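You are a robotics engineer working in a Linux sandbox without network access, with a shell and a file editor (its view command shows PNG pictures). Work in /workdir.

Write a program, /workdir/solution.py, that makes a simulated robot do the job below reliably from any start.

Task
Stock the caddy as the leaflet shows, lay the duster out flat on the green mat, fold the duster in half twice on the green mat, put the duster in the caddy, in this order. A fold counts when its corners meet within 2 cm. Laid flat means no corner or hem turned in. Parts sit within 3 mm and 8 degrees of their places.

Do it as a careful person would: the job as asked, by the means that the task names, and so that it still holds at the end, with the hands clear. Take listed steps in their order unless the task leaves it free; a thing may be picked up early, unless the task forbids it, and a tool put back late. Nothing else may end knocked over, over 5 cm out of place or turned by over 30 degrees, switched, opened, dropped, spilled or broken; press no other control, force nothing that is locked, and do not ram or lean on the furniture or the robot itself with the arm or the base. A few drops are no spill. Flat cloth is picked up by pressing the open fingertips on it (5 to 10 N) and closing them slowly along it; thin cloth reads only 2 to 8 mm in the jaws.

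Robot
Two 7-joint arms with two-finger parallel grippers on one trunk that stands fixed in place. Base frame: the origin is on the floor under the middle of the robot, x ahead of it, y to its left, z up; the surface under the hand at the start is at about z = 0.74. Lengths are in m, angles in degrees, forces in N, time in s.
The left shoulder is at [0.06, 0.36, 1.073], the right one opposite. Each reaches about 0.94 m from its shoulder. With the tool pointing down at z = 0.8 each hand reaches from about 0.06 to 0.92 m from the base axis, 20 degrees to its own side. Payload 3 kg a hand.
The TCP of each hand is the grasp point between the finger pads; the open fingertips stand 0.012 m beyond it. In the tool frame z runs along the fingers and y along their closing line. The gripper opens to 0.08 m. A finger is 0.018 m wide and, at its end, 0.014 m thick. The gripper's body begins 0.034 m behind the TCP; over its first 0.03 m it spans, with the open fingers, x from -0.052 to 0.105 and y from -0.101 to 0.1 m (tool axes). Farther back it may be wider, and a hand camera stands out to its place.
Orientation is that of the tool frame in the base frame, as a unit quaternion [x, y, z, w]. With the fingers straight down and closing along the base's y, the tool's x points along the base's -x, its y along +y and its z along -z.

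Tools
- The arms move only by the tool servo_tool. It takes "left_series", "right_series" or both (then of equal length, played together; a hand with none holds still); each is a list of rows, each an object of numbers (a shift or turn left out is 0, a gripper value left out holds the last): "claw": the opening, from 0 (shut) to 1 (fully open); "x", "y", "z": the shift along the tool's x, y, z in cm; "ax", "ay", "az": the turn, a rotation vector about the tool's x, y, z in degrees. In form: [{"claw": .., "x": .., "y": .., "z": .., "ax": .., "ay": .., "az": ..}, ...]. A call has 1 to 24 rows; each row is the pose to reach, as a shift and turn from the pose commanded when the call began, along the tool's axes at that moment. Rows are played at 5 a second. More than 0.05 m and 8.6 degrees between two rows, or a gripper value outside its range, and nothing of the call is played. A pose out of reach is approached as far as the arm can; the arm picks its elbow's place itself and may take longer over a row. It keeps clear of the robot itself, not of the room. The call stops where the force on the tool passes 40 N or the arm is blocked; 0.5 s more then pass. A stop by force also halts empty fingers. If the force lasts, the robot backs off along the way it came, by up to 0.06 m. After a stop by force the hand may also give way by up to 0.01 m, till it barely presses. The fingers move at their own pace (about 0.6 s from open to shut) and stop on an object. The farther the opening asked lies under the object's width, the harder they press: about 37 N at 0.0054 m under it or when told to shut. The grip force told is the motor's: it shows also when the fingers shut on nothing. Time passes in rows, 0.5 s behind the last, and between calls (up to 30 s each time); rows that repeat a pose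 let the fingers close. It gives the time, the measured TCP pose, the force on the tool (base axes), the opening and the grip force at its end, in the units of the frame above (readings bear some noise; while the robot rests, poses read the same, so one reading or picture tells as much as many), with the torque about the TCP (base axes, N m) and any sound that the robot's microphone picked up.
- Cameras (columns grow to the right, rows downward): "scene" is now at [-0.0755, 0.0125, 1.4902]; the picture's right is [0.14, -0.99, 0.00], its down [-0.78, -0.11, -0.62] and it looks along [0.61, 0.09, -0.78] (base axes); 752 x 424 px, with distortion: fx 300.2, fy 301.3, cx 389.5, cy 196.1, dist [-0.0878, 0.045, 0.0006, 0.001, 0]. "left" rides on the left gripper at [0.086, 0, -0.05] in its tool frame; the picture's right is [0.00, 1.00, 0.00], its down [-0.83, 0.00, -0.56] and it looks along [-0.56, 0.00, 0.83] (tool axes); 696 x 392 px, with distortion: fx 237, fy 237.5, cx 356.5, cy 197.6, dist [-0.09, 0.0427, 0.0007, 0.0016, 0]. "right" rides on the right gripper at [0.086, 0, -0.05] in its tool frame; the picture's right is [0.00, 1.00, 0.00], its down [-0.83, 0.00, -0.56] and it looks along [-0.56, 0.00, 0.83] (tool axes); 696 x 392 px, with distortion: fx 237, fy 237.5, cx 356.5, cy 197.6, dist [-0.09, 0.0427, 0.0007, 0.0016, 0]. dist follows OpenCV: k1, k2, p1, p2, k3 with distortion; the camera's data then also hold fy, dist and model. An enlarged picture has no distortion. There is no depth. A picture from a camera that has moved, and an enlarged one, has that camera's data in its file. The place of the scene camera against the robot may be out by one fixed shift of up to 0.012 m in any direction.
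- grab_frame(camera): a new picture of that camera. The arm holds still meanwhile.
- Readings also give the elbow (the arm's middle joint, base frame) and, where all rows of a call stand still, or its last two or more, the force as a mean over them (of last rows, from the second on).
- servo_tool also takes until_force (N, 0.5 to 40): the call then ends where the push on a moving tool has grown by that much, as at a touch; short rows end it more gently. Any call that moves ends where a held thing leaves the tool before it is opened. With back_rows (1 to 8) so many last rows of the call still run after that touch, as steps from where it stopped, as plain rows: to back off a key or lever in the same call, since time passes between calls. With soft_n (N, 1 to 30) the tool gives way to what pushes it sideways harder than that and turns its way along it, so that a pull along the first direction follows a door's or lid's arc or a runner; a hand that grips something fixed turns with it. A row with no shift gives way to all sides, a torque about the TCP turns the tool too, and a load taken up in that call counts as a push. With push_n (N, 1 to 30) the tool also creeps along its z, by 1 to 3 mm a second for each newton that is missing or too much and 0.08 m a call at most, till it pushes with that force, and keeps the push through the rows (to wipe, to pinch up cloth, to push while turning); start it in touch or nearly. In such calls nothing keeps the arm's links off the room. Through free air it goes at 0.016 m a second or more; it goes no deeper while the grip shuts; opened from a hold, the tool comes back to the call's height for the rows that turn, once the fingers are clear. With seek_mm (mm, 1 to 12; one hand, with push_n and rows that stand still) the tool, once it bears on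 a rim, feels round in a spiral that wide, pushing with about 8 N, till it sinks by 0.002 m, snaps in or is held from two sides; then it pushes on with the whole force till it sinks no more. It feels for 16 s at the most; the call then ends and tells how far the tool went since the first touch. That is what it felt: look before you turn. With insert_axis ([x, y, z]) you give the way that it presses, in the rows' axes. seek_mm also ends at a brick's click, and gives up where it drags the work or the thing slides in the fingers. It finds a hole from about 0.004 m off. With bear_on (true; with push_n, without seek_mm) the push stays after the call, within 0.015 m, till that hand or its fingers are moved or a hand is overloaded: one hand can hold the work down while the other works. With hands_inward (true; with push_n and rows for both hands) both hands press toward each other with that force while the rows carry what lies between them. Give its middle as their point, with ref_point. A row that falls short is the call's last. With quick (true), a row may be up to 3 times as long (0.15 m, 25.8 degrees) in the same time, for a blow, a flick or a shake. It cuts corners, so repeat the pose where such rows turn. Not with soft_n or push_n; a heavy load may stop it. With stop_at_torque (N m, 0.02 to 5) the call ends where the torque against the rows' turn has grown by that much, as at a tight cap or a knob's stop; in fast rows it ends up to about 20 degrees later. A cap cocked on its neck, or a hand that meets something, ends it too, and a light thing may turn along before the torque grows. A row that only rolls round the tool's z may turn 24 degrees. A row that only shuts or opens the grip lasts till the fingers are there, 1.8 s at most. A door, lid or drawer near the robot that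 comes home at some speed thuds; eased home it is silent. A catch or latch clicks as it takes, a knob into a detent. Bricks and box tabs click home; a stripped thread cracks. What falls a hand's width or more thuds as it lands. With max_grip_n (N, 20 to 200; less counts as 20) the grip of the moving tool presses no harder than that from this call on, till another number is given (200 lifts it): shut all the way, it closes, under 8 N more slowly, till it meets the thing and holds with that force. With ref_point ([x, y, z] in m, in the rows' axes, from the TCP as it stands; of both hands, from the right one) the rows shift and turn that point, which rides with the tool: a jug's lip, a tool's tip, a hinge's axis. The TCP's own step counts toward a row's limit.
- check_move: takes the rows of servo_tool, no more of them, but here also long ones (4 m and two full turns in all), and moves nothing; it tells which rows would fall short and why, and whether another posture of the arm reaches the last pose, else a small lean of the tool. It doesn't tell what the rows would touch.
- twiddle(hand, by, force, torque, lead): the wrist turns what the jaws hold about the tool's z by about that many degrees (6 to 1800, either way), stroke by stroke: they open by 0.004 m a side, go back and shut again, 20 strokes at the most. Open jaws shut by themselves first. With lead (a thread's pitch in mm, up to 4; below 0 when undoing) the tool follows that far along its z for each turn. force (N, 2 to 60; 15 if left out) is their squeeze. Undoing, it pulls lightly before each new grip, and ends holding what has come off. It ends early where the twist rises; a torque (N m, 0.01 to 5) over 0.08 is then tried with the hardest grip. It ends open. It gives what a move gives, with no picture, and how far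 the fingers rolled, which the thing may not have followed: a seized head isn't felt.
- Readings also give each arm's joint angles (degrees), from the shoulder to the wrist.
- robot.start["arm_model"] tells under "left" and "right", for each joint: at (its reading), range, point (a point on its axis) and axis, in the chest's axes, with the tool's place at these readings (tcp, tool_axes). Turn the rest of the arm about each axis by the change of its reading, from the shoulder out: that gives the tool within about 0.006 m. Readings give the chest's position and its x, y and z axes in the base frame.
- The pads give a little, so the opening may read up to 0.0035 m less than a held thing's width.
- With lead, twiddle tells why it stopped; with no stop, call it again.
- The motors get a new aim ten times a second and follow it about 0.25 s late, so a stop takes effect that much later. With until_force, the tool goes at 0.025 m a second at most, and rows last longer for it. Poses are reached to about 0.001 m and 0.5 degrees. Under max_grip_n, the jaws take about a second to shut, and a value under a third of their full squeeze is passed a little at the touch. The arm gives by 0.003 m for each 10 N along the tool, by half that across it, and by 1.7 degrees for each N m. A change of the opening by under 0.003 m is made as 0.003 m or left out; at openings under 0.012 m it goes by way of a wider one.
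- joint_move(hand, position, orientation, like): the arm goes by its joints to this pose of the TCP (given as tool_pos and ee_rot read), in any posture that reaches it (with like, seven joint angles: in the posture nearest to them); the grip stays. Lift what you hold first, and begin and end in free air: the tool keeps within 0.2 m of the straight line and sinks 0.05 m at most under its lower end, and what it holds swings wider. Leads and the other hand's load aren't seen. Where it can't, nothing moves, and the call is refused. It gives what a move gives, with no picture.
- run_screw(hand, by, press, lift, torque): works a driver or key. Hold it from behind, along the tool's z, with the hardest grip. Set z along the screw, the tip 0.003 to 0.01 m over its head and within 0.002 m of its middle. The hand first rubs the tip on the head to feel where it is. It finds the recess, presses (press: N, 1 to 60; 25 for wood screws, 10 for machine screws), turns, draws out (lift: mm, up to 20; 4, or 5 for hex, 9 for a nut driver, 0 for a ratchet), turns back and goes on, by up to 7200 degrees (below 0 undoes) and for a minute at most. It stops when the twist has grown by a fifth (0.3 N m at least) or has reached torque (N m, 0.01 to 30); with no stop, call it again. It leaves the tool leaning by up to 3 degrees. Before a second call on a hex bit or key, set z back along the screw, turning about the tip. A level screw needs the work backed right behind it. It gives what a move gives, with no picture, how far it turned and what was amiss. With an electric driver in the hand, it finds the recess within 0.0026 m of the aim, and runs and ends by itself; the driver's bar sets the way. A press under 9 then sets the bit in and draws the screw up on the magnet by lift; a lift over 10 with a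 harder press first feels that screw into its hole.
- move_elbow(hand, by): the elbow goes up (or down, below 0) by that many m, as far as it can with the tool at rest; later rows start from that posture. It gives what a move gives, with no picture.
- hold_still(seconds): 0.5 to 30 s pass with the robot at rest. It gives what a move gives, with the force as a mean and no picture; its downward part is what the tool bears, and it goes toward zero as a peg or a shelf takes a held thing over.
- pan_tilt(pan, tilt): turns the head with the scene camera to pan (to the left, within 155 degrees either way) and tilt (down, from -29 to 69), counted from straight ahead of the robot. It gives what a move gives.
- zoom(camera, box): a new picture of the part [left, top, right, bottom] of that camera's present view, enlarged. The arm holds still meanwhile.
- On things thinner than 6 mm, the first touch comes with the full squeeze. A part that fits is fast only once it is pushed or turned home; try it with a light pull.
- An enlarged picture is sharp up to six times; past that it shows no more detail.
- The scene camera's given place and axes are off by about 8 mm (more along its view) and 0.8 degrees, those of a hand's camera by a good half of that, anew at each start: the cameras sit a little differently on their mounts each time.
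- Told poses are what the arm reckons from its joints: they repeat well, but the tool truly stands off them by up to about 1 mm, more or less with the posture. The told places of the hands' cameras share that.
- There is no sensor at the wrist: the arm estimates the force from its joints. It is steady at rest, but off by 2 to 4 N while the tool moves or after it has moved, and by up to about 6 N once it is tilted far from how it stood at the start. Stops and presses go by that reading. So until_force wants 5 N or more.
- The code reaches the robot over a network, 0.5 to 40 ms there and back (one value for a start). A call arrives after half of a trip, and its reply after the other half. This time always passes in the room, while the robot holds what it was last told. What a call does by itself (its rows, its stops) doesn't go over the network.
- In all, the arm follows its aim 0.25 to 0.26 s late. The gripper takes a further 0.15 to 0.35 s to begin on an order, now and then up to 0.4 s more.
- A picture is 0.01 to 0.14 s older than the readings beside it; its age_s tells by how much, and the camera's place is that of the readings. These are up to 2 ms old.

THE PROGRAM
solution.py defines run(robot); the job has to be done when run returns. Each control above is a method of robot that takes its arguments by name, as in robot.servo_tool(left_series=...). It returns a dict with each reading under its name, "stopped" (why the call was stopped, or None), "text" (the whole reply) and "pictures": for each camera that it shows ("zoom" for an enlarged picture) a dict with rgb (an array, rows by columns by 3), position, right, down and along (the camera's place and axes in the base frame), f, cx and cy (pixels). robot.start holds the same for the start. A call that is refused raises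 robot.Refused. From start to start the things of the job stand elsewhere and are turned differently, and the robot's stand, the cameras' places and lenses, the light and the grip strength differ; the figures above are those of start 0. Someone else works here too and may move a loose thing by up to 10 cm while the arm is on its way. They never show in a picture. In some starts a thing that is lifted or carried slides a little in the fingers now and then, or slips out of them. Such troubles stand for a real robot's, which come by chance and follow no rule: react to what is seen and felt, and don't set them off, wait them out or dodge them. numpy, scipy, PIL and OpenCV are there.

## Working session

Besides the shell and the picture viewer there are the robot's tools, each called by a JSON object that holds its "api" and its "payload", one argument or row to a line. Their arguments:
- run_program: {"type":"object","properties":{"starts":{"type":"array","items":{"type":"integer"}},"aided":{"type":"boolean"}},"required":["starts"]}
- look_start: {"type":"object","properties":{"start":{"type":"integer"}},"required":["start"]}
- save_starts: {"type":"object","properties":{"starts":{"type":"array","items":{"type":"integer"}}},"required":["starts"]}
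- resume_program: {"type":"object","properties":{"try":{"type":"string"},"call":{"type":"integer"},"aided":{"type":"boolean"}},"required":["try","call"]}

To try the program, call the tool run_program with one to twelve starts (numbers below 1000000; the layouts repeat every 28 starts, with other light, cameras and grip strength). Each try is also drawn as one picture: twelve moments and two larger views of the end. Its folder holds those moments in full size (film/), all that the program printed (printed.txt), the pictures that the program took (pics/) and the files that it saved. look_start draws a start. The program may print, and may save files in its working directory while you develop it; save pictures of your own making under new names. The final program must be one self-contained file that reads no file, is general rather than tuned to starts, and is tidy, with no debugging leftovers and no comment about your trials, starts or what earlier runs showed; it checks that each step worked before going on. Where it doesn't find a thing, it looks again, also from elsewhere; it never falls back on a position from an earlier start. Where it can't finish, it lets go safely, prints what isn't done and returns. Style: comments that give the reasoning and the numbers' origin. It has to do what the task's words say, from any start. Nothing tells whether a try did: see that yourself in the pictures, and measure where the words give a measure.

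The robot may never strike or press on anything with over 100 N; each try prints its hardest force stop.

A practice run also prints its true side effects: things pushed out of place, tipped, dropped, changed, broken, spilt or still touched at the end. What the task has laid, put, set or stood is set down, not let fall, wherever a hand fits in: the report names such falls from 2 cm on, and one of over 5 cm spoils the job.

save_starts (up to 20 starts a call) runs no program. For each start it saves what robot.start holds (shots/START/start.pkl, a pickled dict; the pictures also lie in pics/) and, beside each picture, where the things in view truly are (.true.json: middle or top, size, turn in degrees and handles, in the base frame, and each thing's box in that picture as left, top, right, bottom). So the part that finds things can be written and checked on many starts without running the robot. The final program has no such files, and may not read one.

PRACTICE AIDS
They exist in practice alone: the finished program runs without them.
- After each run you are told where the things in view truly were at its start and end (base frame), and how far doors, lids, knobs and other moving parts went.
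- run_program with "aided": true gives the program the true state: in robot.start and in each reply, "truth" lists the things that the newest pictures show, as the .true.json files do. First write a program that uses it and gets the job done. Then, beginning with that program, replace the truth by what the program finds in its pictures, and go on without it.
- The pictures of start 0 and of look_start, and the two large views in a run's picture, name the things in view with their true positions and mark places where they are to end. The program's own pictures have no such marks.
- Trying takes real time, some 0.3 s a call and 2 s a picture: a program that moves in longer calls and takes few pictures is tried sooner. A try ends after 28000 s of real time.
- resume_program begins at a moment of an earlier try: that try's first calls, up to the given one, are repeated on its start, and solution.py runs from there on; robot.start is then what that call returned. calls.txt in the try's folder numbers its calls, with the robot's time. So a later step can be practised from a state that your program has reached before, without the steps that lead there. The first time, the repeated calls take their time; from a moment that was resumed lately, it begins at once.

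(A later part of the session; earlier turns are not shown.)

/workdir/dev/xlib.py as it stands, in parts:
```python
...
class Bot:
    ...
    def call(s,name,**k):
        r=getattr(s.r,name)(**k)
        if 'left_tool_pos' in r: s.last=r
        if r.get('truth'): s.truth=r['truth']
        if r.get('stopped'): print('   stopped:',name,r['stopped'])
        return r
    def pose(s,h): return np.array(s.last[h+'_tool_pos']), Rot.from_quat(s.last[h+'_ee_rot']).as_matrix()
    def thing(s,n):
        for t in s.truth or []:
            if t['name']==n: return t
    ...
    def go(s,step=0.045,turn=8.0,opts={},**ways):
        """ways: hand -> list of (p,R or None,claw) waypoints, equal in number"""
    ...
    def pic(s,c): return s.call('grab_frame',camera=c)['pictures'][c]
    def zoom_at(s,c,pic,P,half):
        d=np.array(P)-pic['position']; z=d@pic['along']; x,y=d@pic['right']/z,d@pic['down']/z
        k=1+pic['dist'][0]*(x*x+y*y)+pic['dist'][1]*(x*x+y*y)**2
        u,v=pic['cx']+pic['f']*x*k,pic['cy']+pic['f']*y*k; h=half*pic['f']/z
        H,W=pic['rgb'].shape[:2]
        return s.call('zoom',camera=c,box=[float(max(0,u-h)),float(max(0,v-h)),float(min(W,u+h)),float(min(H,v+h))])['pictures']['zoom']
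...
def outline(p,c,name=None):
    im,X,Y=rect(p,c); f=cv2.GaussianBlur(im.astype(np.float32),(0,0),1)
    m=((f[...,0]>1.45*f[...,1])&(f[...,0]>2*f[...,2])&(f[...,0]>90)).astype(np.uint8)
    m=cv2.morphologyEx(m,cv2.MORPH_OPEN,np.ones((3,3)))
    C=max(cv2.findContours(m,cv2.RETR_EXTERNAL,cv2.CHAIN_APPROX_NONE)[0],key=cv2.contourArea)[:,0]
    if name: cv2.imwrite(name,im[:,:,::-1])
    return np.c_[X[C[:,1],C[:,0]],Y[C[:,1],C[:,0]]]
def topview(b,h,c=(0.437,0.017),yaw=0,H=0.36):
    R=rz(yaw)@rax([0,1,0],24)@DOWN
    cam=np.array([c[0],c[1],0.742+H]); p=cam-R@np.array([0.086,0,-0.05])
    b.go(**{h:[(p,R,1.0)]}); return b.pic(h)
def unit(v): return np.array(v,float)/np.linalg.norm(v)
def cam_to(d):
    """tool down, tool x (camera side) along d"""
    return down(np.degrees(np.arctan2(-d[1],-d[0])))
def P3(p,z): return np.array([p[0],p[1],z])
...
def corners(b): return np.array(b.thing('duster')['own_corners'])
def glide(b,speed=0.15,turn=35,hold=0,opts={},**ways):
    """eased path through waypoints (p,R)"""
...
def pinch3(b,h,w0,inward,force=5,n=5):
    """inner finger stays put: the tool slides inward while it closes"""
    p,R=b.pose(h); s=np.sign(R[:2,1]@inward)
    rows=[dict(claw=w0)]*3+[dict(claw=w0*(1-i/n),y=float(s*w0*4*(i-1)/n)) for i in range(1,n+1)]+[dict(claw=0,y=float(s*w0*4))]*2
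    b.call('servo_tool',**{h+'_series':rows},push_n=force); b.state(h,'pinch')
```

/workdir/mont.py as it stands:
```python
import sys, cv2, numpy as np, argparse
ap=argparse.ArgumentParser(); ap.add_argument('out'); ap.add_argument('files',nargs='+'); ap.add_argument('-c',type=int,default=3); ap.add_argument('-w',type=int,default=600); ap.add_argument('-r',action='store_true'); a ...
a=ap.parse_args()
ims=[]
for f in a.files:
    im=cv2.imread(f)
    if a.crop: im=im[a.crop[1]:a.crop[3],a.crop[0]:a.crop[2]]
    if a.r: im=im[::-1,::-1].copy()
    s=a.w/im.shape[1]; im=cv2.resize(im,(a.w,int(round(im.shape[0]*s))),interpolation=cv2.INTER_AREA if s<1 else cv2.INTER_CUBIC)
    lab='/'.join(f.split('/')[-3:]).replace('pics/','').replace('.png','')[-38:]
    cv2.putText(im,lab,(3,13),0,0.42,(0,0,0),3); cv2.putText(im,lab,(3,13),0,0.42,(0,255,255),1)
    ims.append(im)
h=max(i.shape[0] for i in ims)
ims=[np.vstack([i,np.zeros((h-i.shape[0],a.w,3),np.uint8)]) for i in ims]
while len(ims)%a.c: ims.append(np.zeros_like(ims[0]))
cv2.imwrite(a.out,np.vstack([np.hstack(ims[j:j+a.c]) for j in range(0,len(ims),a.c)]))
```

View /workdir/view/m.png

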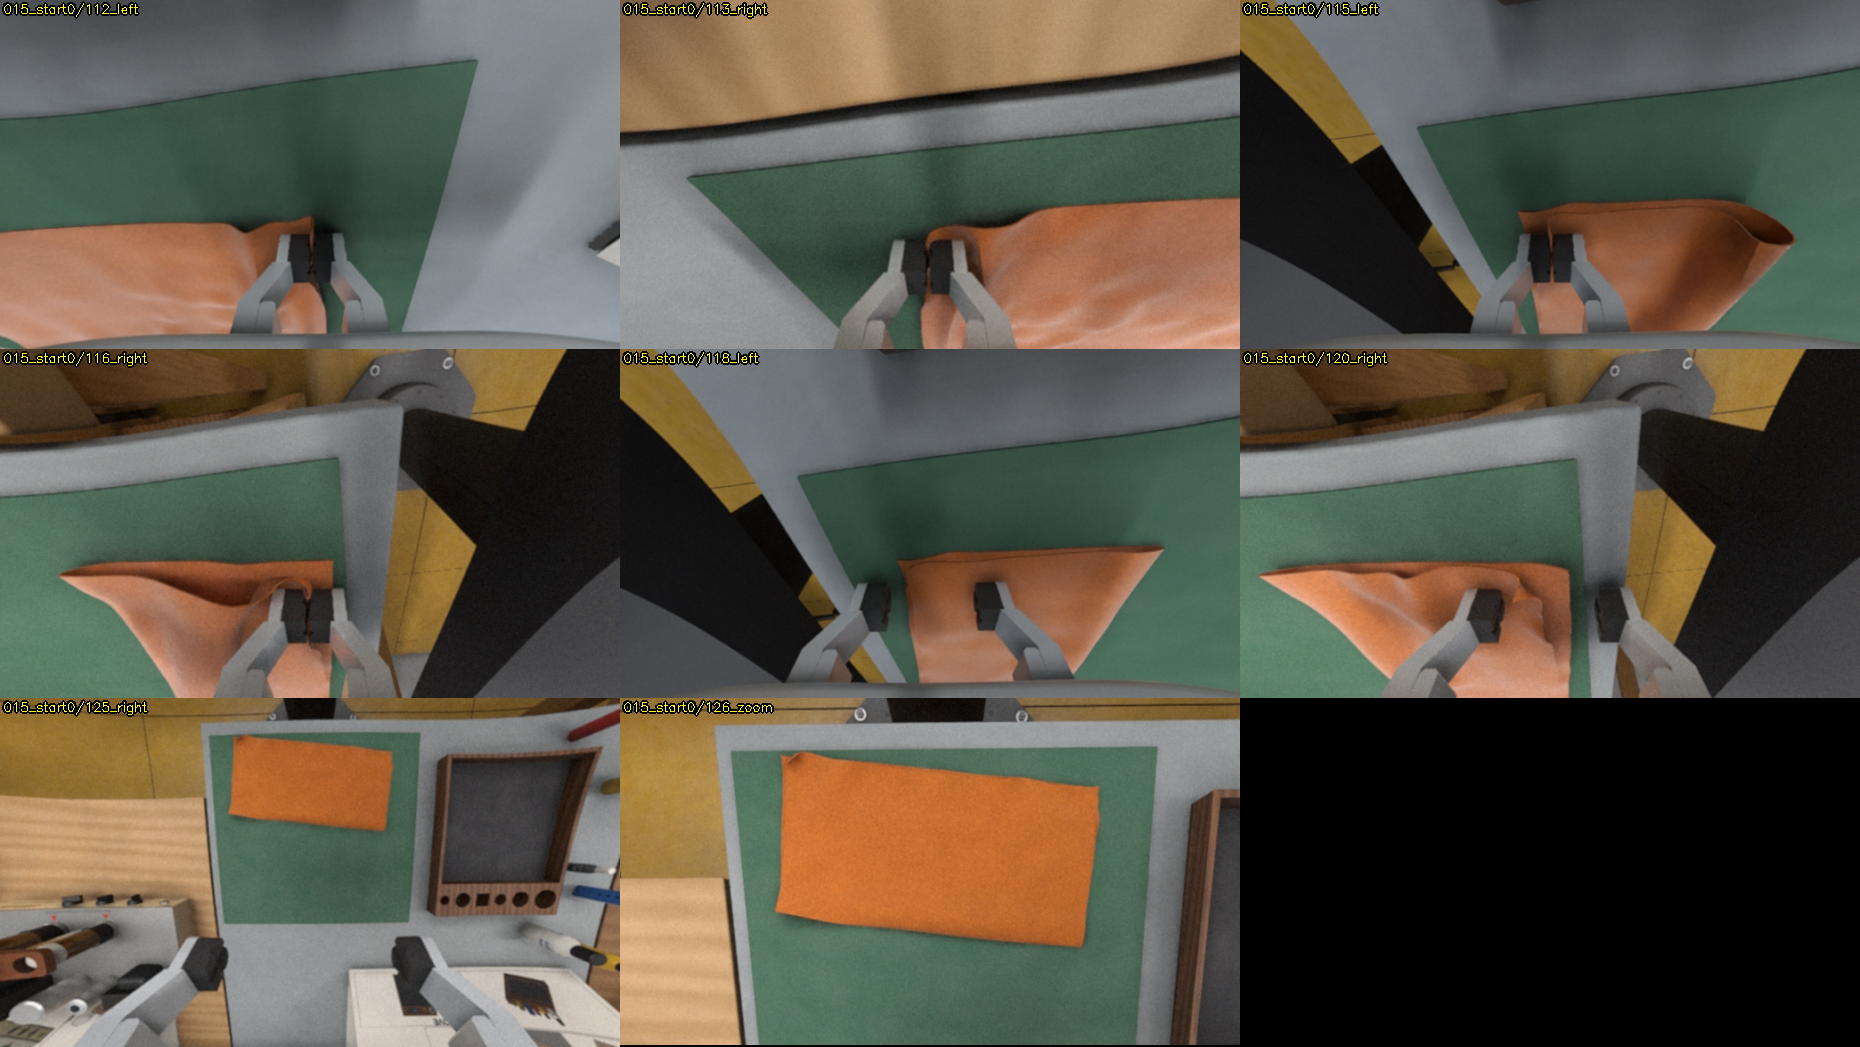

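```bash
cd /workdir; cat >> dev/xlib.py <<'EOF'
def quad(O):
    P=cv2.convexHull((O*1000).astype(np.float32))
    r=cv2.boxPoints(cv2.minAreaRect(P))/1000; c=r.mean(0)
    return np.array([O[np.argmax(O@(unit(r[i]-r[i-1])+unit(r[i]-r[(i+1)%4])))] for i in range(4)])
def gaps(b,tag):
    K=corners(b); print(tag,'open',b.thing('duster')['lies_open'],'top',b.thing('duster')['top_z'],K.tolist(),'gaps',[int(1000*np.linalg.norm(K[i]-K[j])) for i in range(4) for j in range(i)])
EOF
cat > dev/e7.py <<'EOF'
def run(robot):
    b=Bot(robot); c=(0.437,0.017); h='right'
    P=b.pic('right'); K=corners(b)[:,:2]; Q=quad(outline(P,c)); print(Q)
    Q=Q[np.argsort(Q[:,1])]; Lq=Q[2:][np.argsort(Q[2:,0])]; Rq=Q[:2][np.argsort(Q[:2,0])]
    off=K[3]-Lq[0]; print('offset',off); Lq+=off; Rq+=off
    src=Lq.mean(0); dst=Rq.mean(0); inw=unit(dst-src); e=unit(Lq[0]-Lq[1])
    w0=0.4; hold=0.020
    g=src+inw*(hold-w0*0.04)
    b.go(right=[(P3(g,0.86),cam_to(e),w0)]); b.go(right=[(P3(g,0.758),None)],step=0.03); b.pic(h)
    pinch3(b,h,w0,inw); b.pic(h); gaps(b,'pinched')
    g=b.pose(h)[0][:2]; t=dst-inw*hold
    prof=[(0.06,0.775),(0.3,0.815),(0.5,0.825)]
    glide(b,speed=0.10,right=[(P3(g+(t-g)*s,z),None) for s,z in prof]); b.pic(h); gaps(b,'mid')
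    prof=[(0.7,0.815),(0.94,0.778),(1,0.762)]
    glide(b,speed=0.10,right=[(P3(g+(t-g)*s,z),None) for s,z in prof]); b.pic(h); gaps(b,'down')
    b.go(right=[(None,None,0.55)]*4); b.pic(h); gaps(b,'open')
    glide(b,speed=0.08,right=[(P3(t+inw*0.035,0.763),None),(P3(t+inw*0.04,0.80),None),(P3(t,0.88),None)])
    P=topview(b,'right'); b.zoom_at('right',P,[0.37,0.0,0.742],0.14); gaps(b,'end')
EOF
cat dev/xlib.py dev/e7.py > solution.py
```

```text
(no output)
```

{"api": "resume_program", "payload": {
  "try": "runs/015_start0",
  "call": 95,
  "aided": true
}}

```text
start 0: the program ran to its end; ended at 155 s after 16 calls; force stops 0; side effects: none; picture: runs/016_start0/film.png
truly, at the start (base frame, m): graphite tube middle [0.495, 0.454, 0.767], turned -4.0 degrees; brass slide middle [0.368, 0.49, 0.77], turned 4.0 degrees; fret oil bottle middle [0.646, 0.491, 0.777], turned -171.0 degrees; string wax stick middle [0.29, 0.421, 0.774], turned -73.0 degrees; guitar polish bottle middle [0.616, 0.416, 0.785], turned 46.0 degrees; soundhole humidifier middle [0.541, 0.492, 0.777], turned 73.0 degrees; duster middle [0.69, -0.06, 0.756], its own corners [[0.599, -0.012, 0.75], [0.599, -0.071, 0.744], [0.789, -0.057, 0.741], [0.726, 0.032, 0.745]], 31% lying open; green mat top [0.437, 0.017, 0.742], turned 90.0 degrees; caddy top [0.422, 0.323, 0.746], turned 90.0 degrees; burnt valve middle [0.585, -0.322, 0.829], turned -90.0 degrees; thumb nut middle [0.585, -0.36, 0.886], turned -90.0 degrees; retainer bar middle [0.585, -0.36, 0.874], turned -90.0 degrees; pickup cover middle [0.417, 0.668, 0.751], turned -90.0 degrees; amplifier chassis middle [0.62, -0.36, 0.815], turned -90.0 degrees; burnt valve middle [0.585, -0.398, 0.829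], turned -90.0 degrees; black coil middle [0.389, 0.968, 0.746], turned -90.0 degrees
truly, at the end (base frame, m): graphite tube middle [0.495, 0.454, 0.767], turned -4.0 degrees; brass slide middle [0.368, 0.49, 0.77], turned 4.0 degrees; fret oil bottle middle [0.646, 0.491, 0.777], turned -171.0 degrees; string wax stick middle [0.29, 0.421, 0.774], turned -73.0 degrees; guitar polish bottle middle [0.616, 0.416, 0.785], turned 46.0 degrees; soundhole humidifier middle [0.541, 0.492, 0.777], turned 73.0 degrees; duster middle [0.347, -0.032, 0.748], its own corners [[0.294, -0.101, 0.744], [0.291, -0.083, 0.755], [0.289, -0.104, 0.743], [0.27, 0.021, 0.744]], 29% lying open; green mat top [0.437, 0.017, 0.742], turned 90.0 degrees; caddy top [0.422, 0.323, 0.746], turned 90.0 degrees; caddy middle [0.447, 0.323, 0.755], turned -90.0 degrees; burnt valve middle [0.585, -0.322, 0.829], turned -90.0 degrees; pole piece middle [0.547, 0.644, 0.76], turned -90.0 degrees; pickup cover middle [0.417, 0.668, 0.751], turned -90.0 degrees; leaflet middle [0.787, 0.287, 0.873], turned -90.0 degrees; thumb nut middle [0.585, -0.36, 0.886], turned -90.0 degrees; retainer bar middle [0.585, -0.36, 0.874], turned -90.0 degrees
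[[ 0.2765 -0.1175]
 [ 0.3945 -0.1325]
 [ 0.4255  0.1265]
 [ 0.3025  0.1345]]
offset [0.0035 0.0065]
pinch t 141.6 real 16 right [0.3667, 0.1187, 0.7568] F [-1.6, 2.2, 4.5] w 0.0085 g 10.4 q [66.7, 35.9, -8.2, 120.9, 11.6, 23.4, 53.1]
pinched open 0.48 top 0.769 [[0.314, 0.125, 0.749], [0.293, -0.081, 0.756], [0.289, -0.103, 0.746], [0.306, 0.142, 0.743]] gaps [207, 229, 24, 19, 223, 245]
mid open 0.38 top 0.827 [[0.304, -0.01, 0.785], [0.293, -0.081, 0.756], [0.289, -0.103, 0.746], [0.295, 0.115, 0.757]] gaps [77, 101, 24, 128, 196, 218]
down open 0.28 top 0.772 [[0.298, -0.112, 0.745], [0.294, -0.082, 0.757], [0.289, -0.104, 0.746], [0.27, 0.014, 0.75]] gaps [32, 12, 25, 129, 99, 119]
open open 0.29 top 0.771 [[0.303, -0.099, 0.744], [0.293, -0.082, 0.756], [0.289, -0.103, 0.746], [0.27, 0.021, 0.744]] gaps [23, 14, 23, 124, 106, 125]
end open 0.29 top 0.769 [[0.294, -0.101, 0.744], [0.291, -0.083, 0.755], [0.289, -0.104, 0.743], [0.27, 0.021, 0.744]] gaps [21, 5, 24, 124, 106, 126]
```

```bash
cd /workdir; d=$(ls -d runs/* | tail -1); tail -1 $d/calls.txt; python3 mont.py view/m.png $(ls $d/pics/*.png | tail -7 | grep -v scene) -c 3 -w 620
```

```text
111 154.5 s zoom
```

View /workdir/view/m.png

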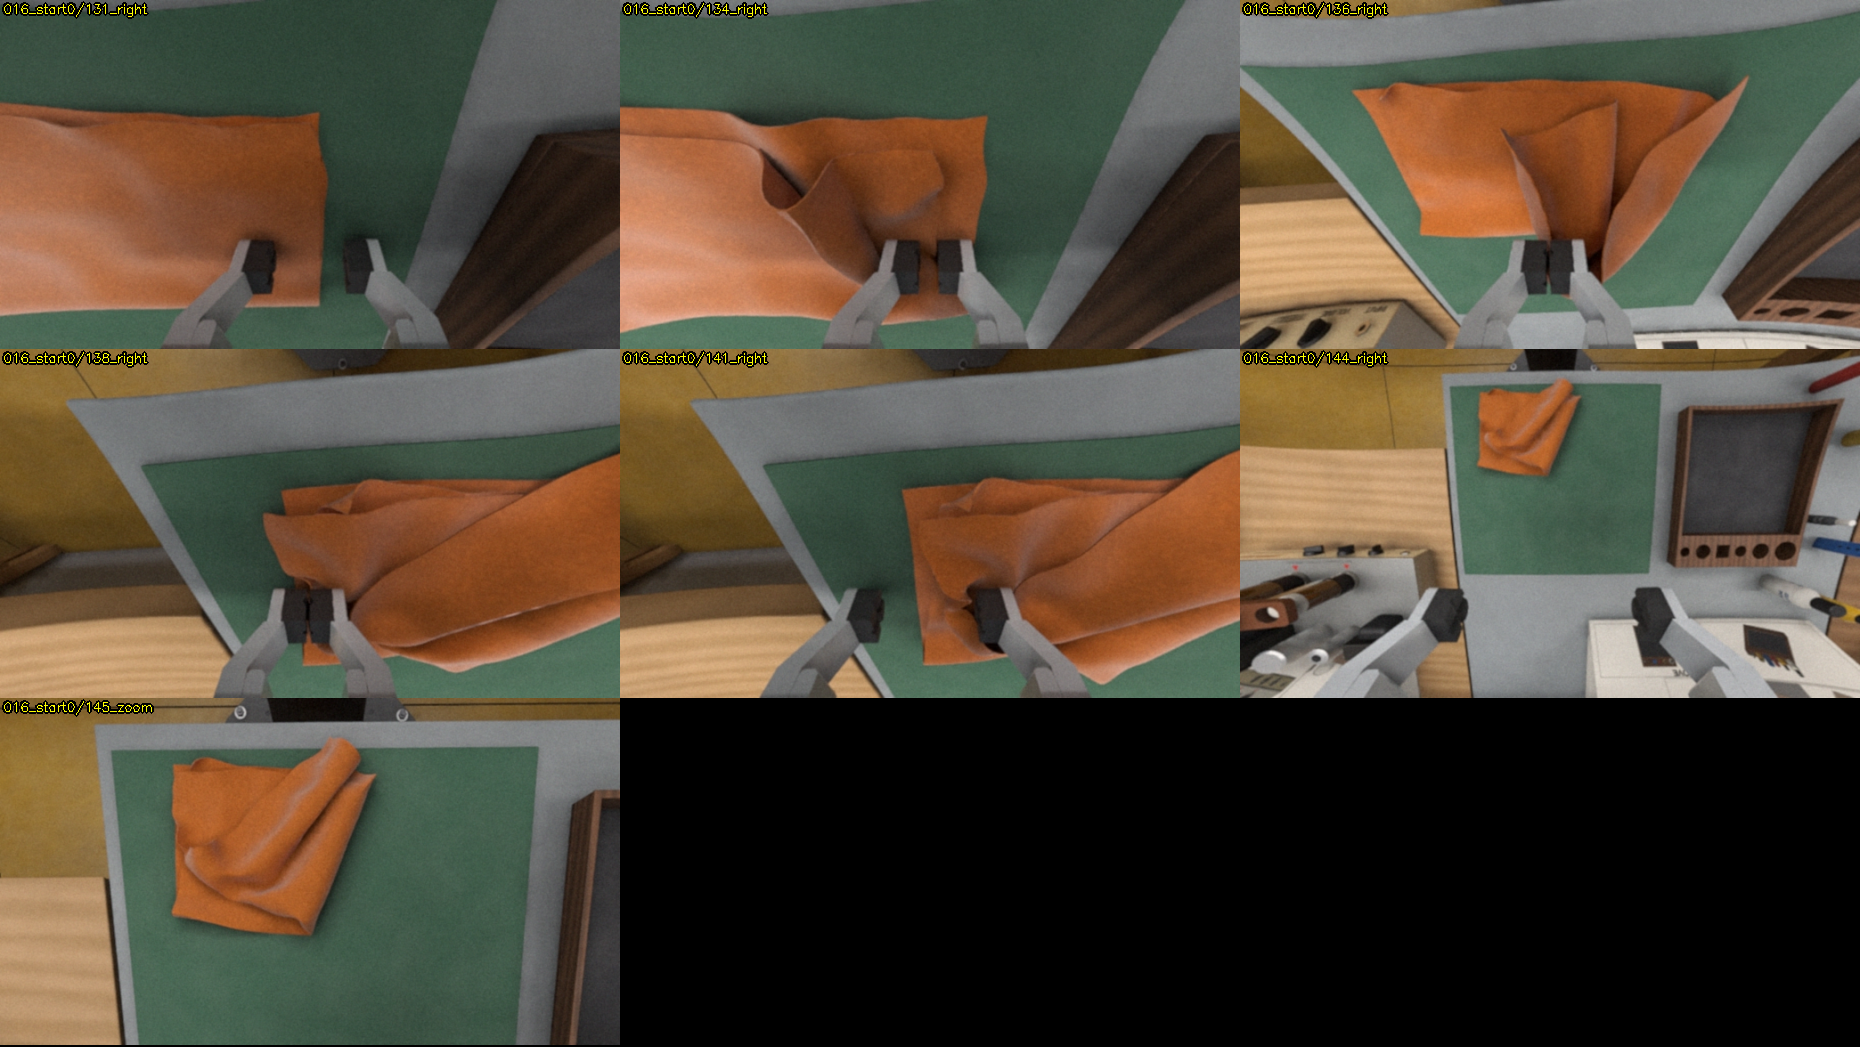

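```bash
cd /workdir; cat > dev/e8.py <<'EOF'
def run(robot):
    b=Bot(robot); h='right'
    for i in range(3):
        b.pic(h); gaps(b,'t%.1f'%b.last['t']); b.call('hold_still',seconds=1)
    K=corners(b)
    b.go(right=[(P3(K[1][:2]+[0.03,0.0],0.80),cam_to([-1,-0.3]),1)])
    for i in range(3):
        P=b.pic(h); gaps(b,'t%.1f'%b.last['t']); b.zoom_at(h,P,corners(b)[1],0.035); b.call('hold_still',seconds=1)
    b.go(right=[(P3(K[1][:2]+[0.0,0.03],0.78),cam_to([0,-1]),1)])
    P=b.pic(h); gaps(b,'t%.1f'%b.last['t']); b.zoom_at(h,P,corners(b)[1],0.035)
EOF
cat dev/xlib.py dev/e8.py > solution.py
```

```text
(no output)
```

{"api": "resume_program", "payload": {
  "try": "runs/015_start0",
  "call": 95,
  "aided": true
}}

```text
start 0: the program ran to its end; ended at 149 s after 19 calls; force stops 0; side effects: none; picture: runs/017_start0/film.png
truly, at the start (base frame, m): graphite tube middle [0.495, 0.454, 0.767], turned -4.0 degrees; brass slide middle [0.368, 0.49, 0.77], turned 4.0 degrees; fret oil bottle middle [0.646, 0.491, 0.777], turned -171.0 degrees; string wax stick middle [0.29, 0.421, 0.774], turned -73.0 degrees; guitar polish bottle middle [0.616, 0.416, 0.785], turned 46.0 degrees; soundhole humidifier middle [0.541, 0.492, 0.777], turned 73.0 degrees; duster middle [0.69, -0.06, 0.756], its own corners [[0.599, -0.012, 0.75], [0.599, -0.071, 0.744], [0.789, -0.057, 0.741], [0.726, 0.032, 0.745]], 31% lying open; green mat top [0.437, 0.017, 0.742], turned 90.0 degrees; caddy top [0.422, 0.323, 0.746], turned 90.0 degrees; burnt valve middle [0.585, -0.322, 0.829], turned -90.0 degrees; thumb nut middle [0.585, -0.36, 0.886], turned -90.0 degrees; retainer bar middle [0.585, -0.36, 0.874], turned -90.0 degrees; pickup cover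 middle [0.417, 0.668, 0.751], turned -90.0 degrees; amplifier chassis middle [0.62, -0.36, 0.815], turned -90.0 degrees; burnt valve middle [0.585, -0.398, 0.829], turned -90.0 degrees; black coil middle [0.389, 0.968, 0.746], turned -90.0 degrees
truly, at the end (base frame, m): graphite tube middle [0.495, 0.454, 0.767], turned -4.0 degrees; brass slide middle [0.368, 0.49, 0.77], turned 4.0 degrees; fret oil bottle middle [0.646, 0.491, 0.777], turned -171.0 degrees; string wax stick middle [0.29, 0.421, 0.774], turned -73.0 degrees; guitar polish bottle middle [0.616, 0.416, 0.785], turned 46.0 degrees; soundhole humidifier middle [0.541, 0.492, 0.777], turned 73.0 degrees; duster middle [0.355, 0.011, 0.744], its own corners [[0.308, 0.139, 0.746], [0.289, -0.099, 0.756], [0.283, -0.111, 0.746], [0.306, 0.141, 0.743]], 51% lying open; green mat top [0.437, 0.017, 0.742], turned 90.0 degrees; caddy top [0.422, 0.323, 0.746], turned 90.0 degrees; caddy middle [0.447, 0.323, 0.755], turned -90.0 degrees; pickup cover middle [0.417, 0.668, 0.751], turned -90.0 degrees; leaflet middle [0.787, 0.287, 0.873], turned -90.0 degrees
t135.2 open 0.51 top 0.756 [[0.308, 0.139, 0.746], [0.289, -0.099, 0.756], [0.283, -0.111, 0.746], [0.306, 0.141, 0.743]] gaps [238, 251, 16, 4, 240, 253]
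t136.7 open 0.51 top 0.756 [[0.308, 0.139, 0.746], [0.289, -0.099, 0.756], [0.283, -0.111, 0.746], [0.306, 0.141, 0.743]] gaps [238, 251, 16, 4, 240, 253]
t138.3 open 0.51 top 0.756 [[0.308, 0.139, 0.746], [0.289, -0.099, 0.756], [0.283, -0.111, 0.746], [0.306, 0.141, 0.743]] gaps [238, 251, 16, 4, 240, 253]
t142.1 open 0.51 top 0.756 [[0.308, 0.139, 0.746], [0.289, -0.099, 0.756], [0.283, -0.111, 0.746], [0.306, 0.141, 0.743]] gaps [238, 251, 16, 4, 240, 253]
t143.6 open 0.51 top 0.756 [[0.308, 0.139, 0.746], [0.289, -0.099, 0.756], [0.283, -0.111, 0.746], [0.306, 0.141, 0.743]] gaps [238, 251, 16, 4, 240, 253]
t145.2 open 0.51 top 0.756 [[0.308, 0.139, 0.746], [0.289, -0.099, 0.756], [0.283, -0.111, 0.746], [0.306, 0.141, 0.743]] gaps [238, 251, 16, 4, 240, 253]
t149.3 open 0.51 top 0.756 [[0.308, 0.139, 0.746], [0.289, -0.099, 0.756], [0.283, -0.111, 0.746], [0.306, 0.141, 0.743]] gaps [238, 251, 16, 4, 240, 253]
```

```bash
cd /workdir; d=$(ls -d runs/* | tail -1); tail -1 $d/calls.txt; python3 mont.py view/m.png $(ls $d/pics/*zoom.png | tail -4) runs/014_start0/pics/091_zoom.png runs/014_start0/o2.png -c 3 -w 620
```

```text
114 149.4 s zoom
```

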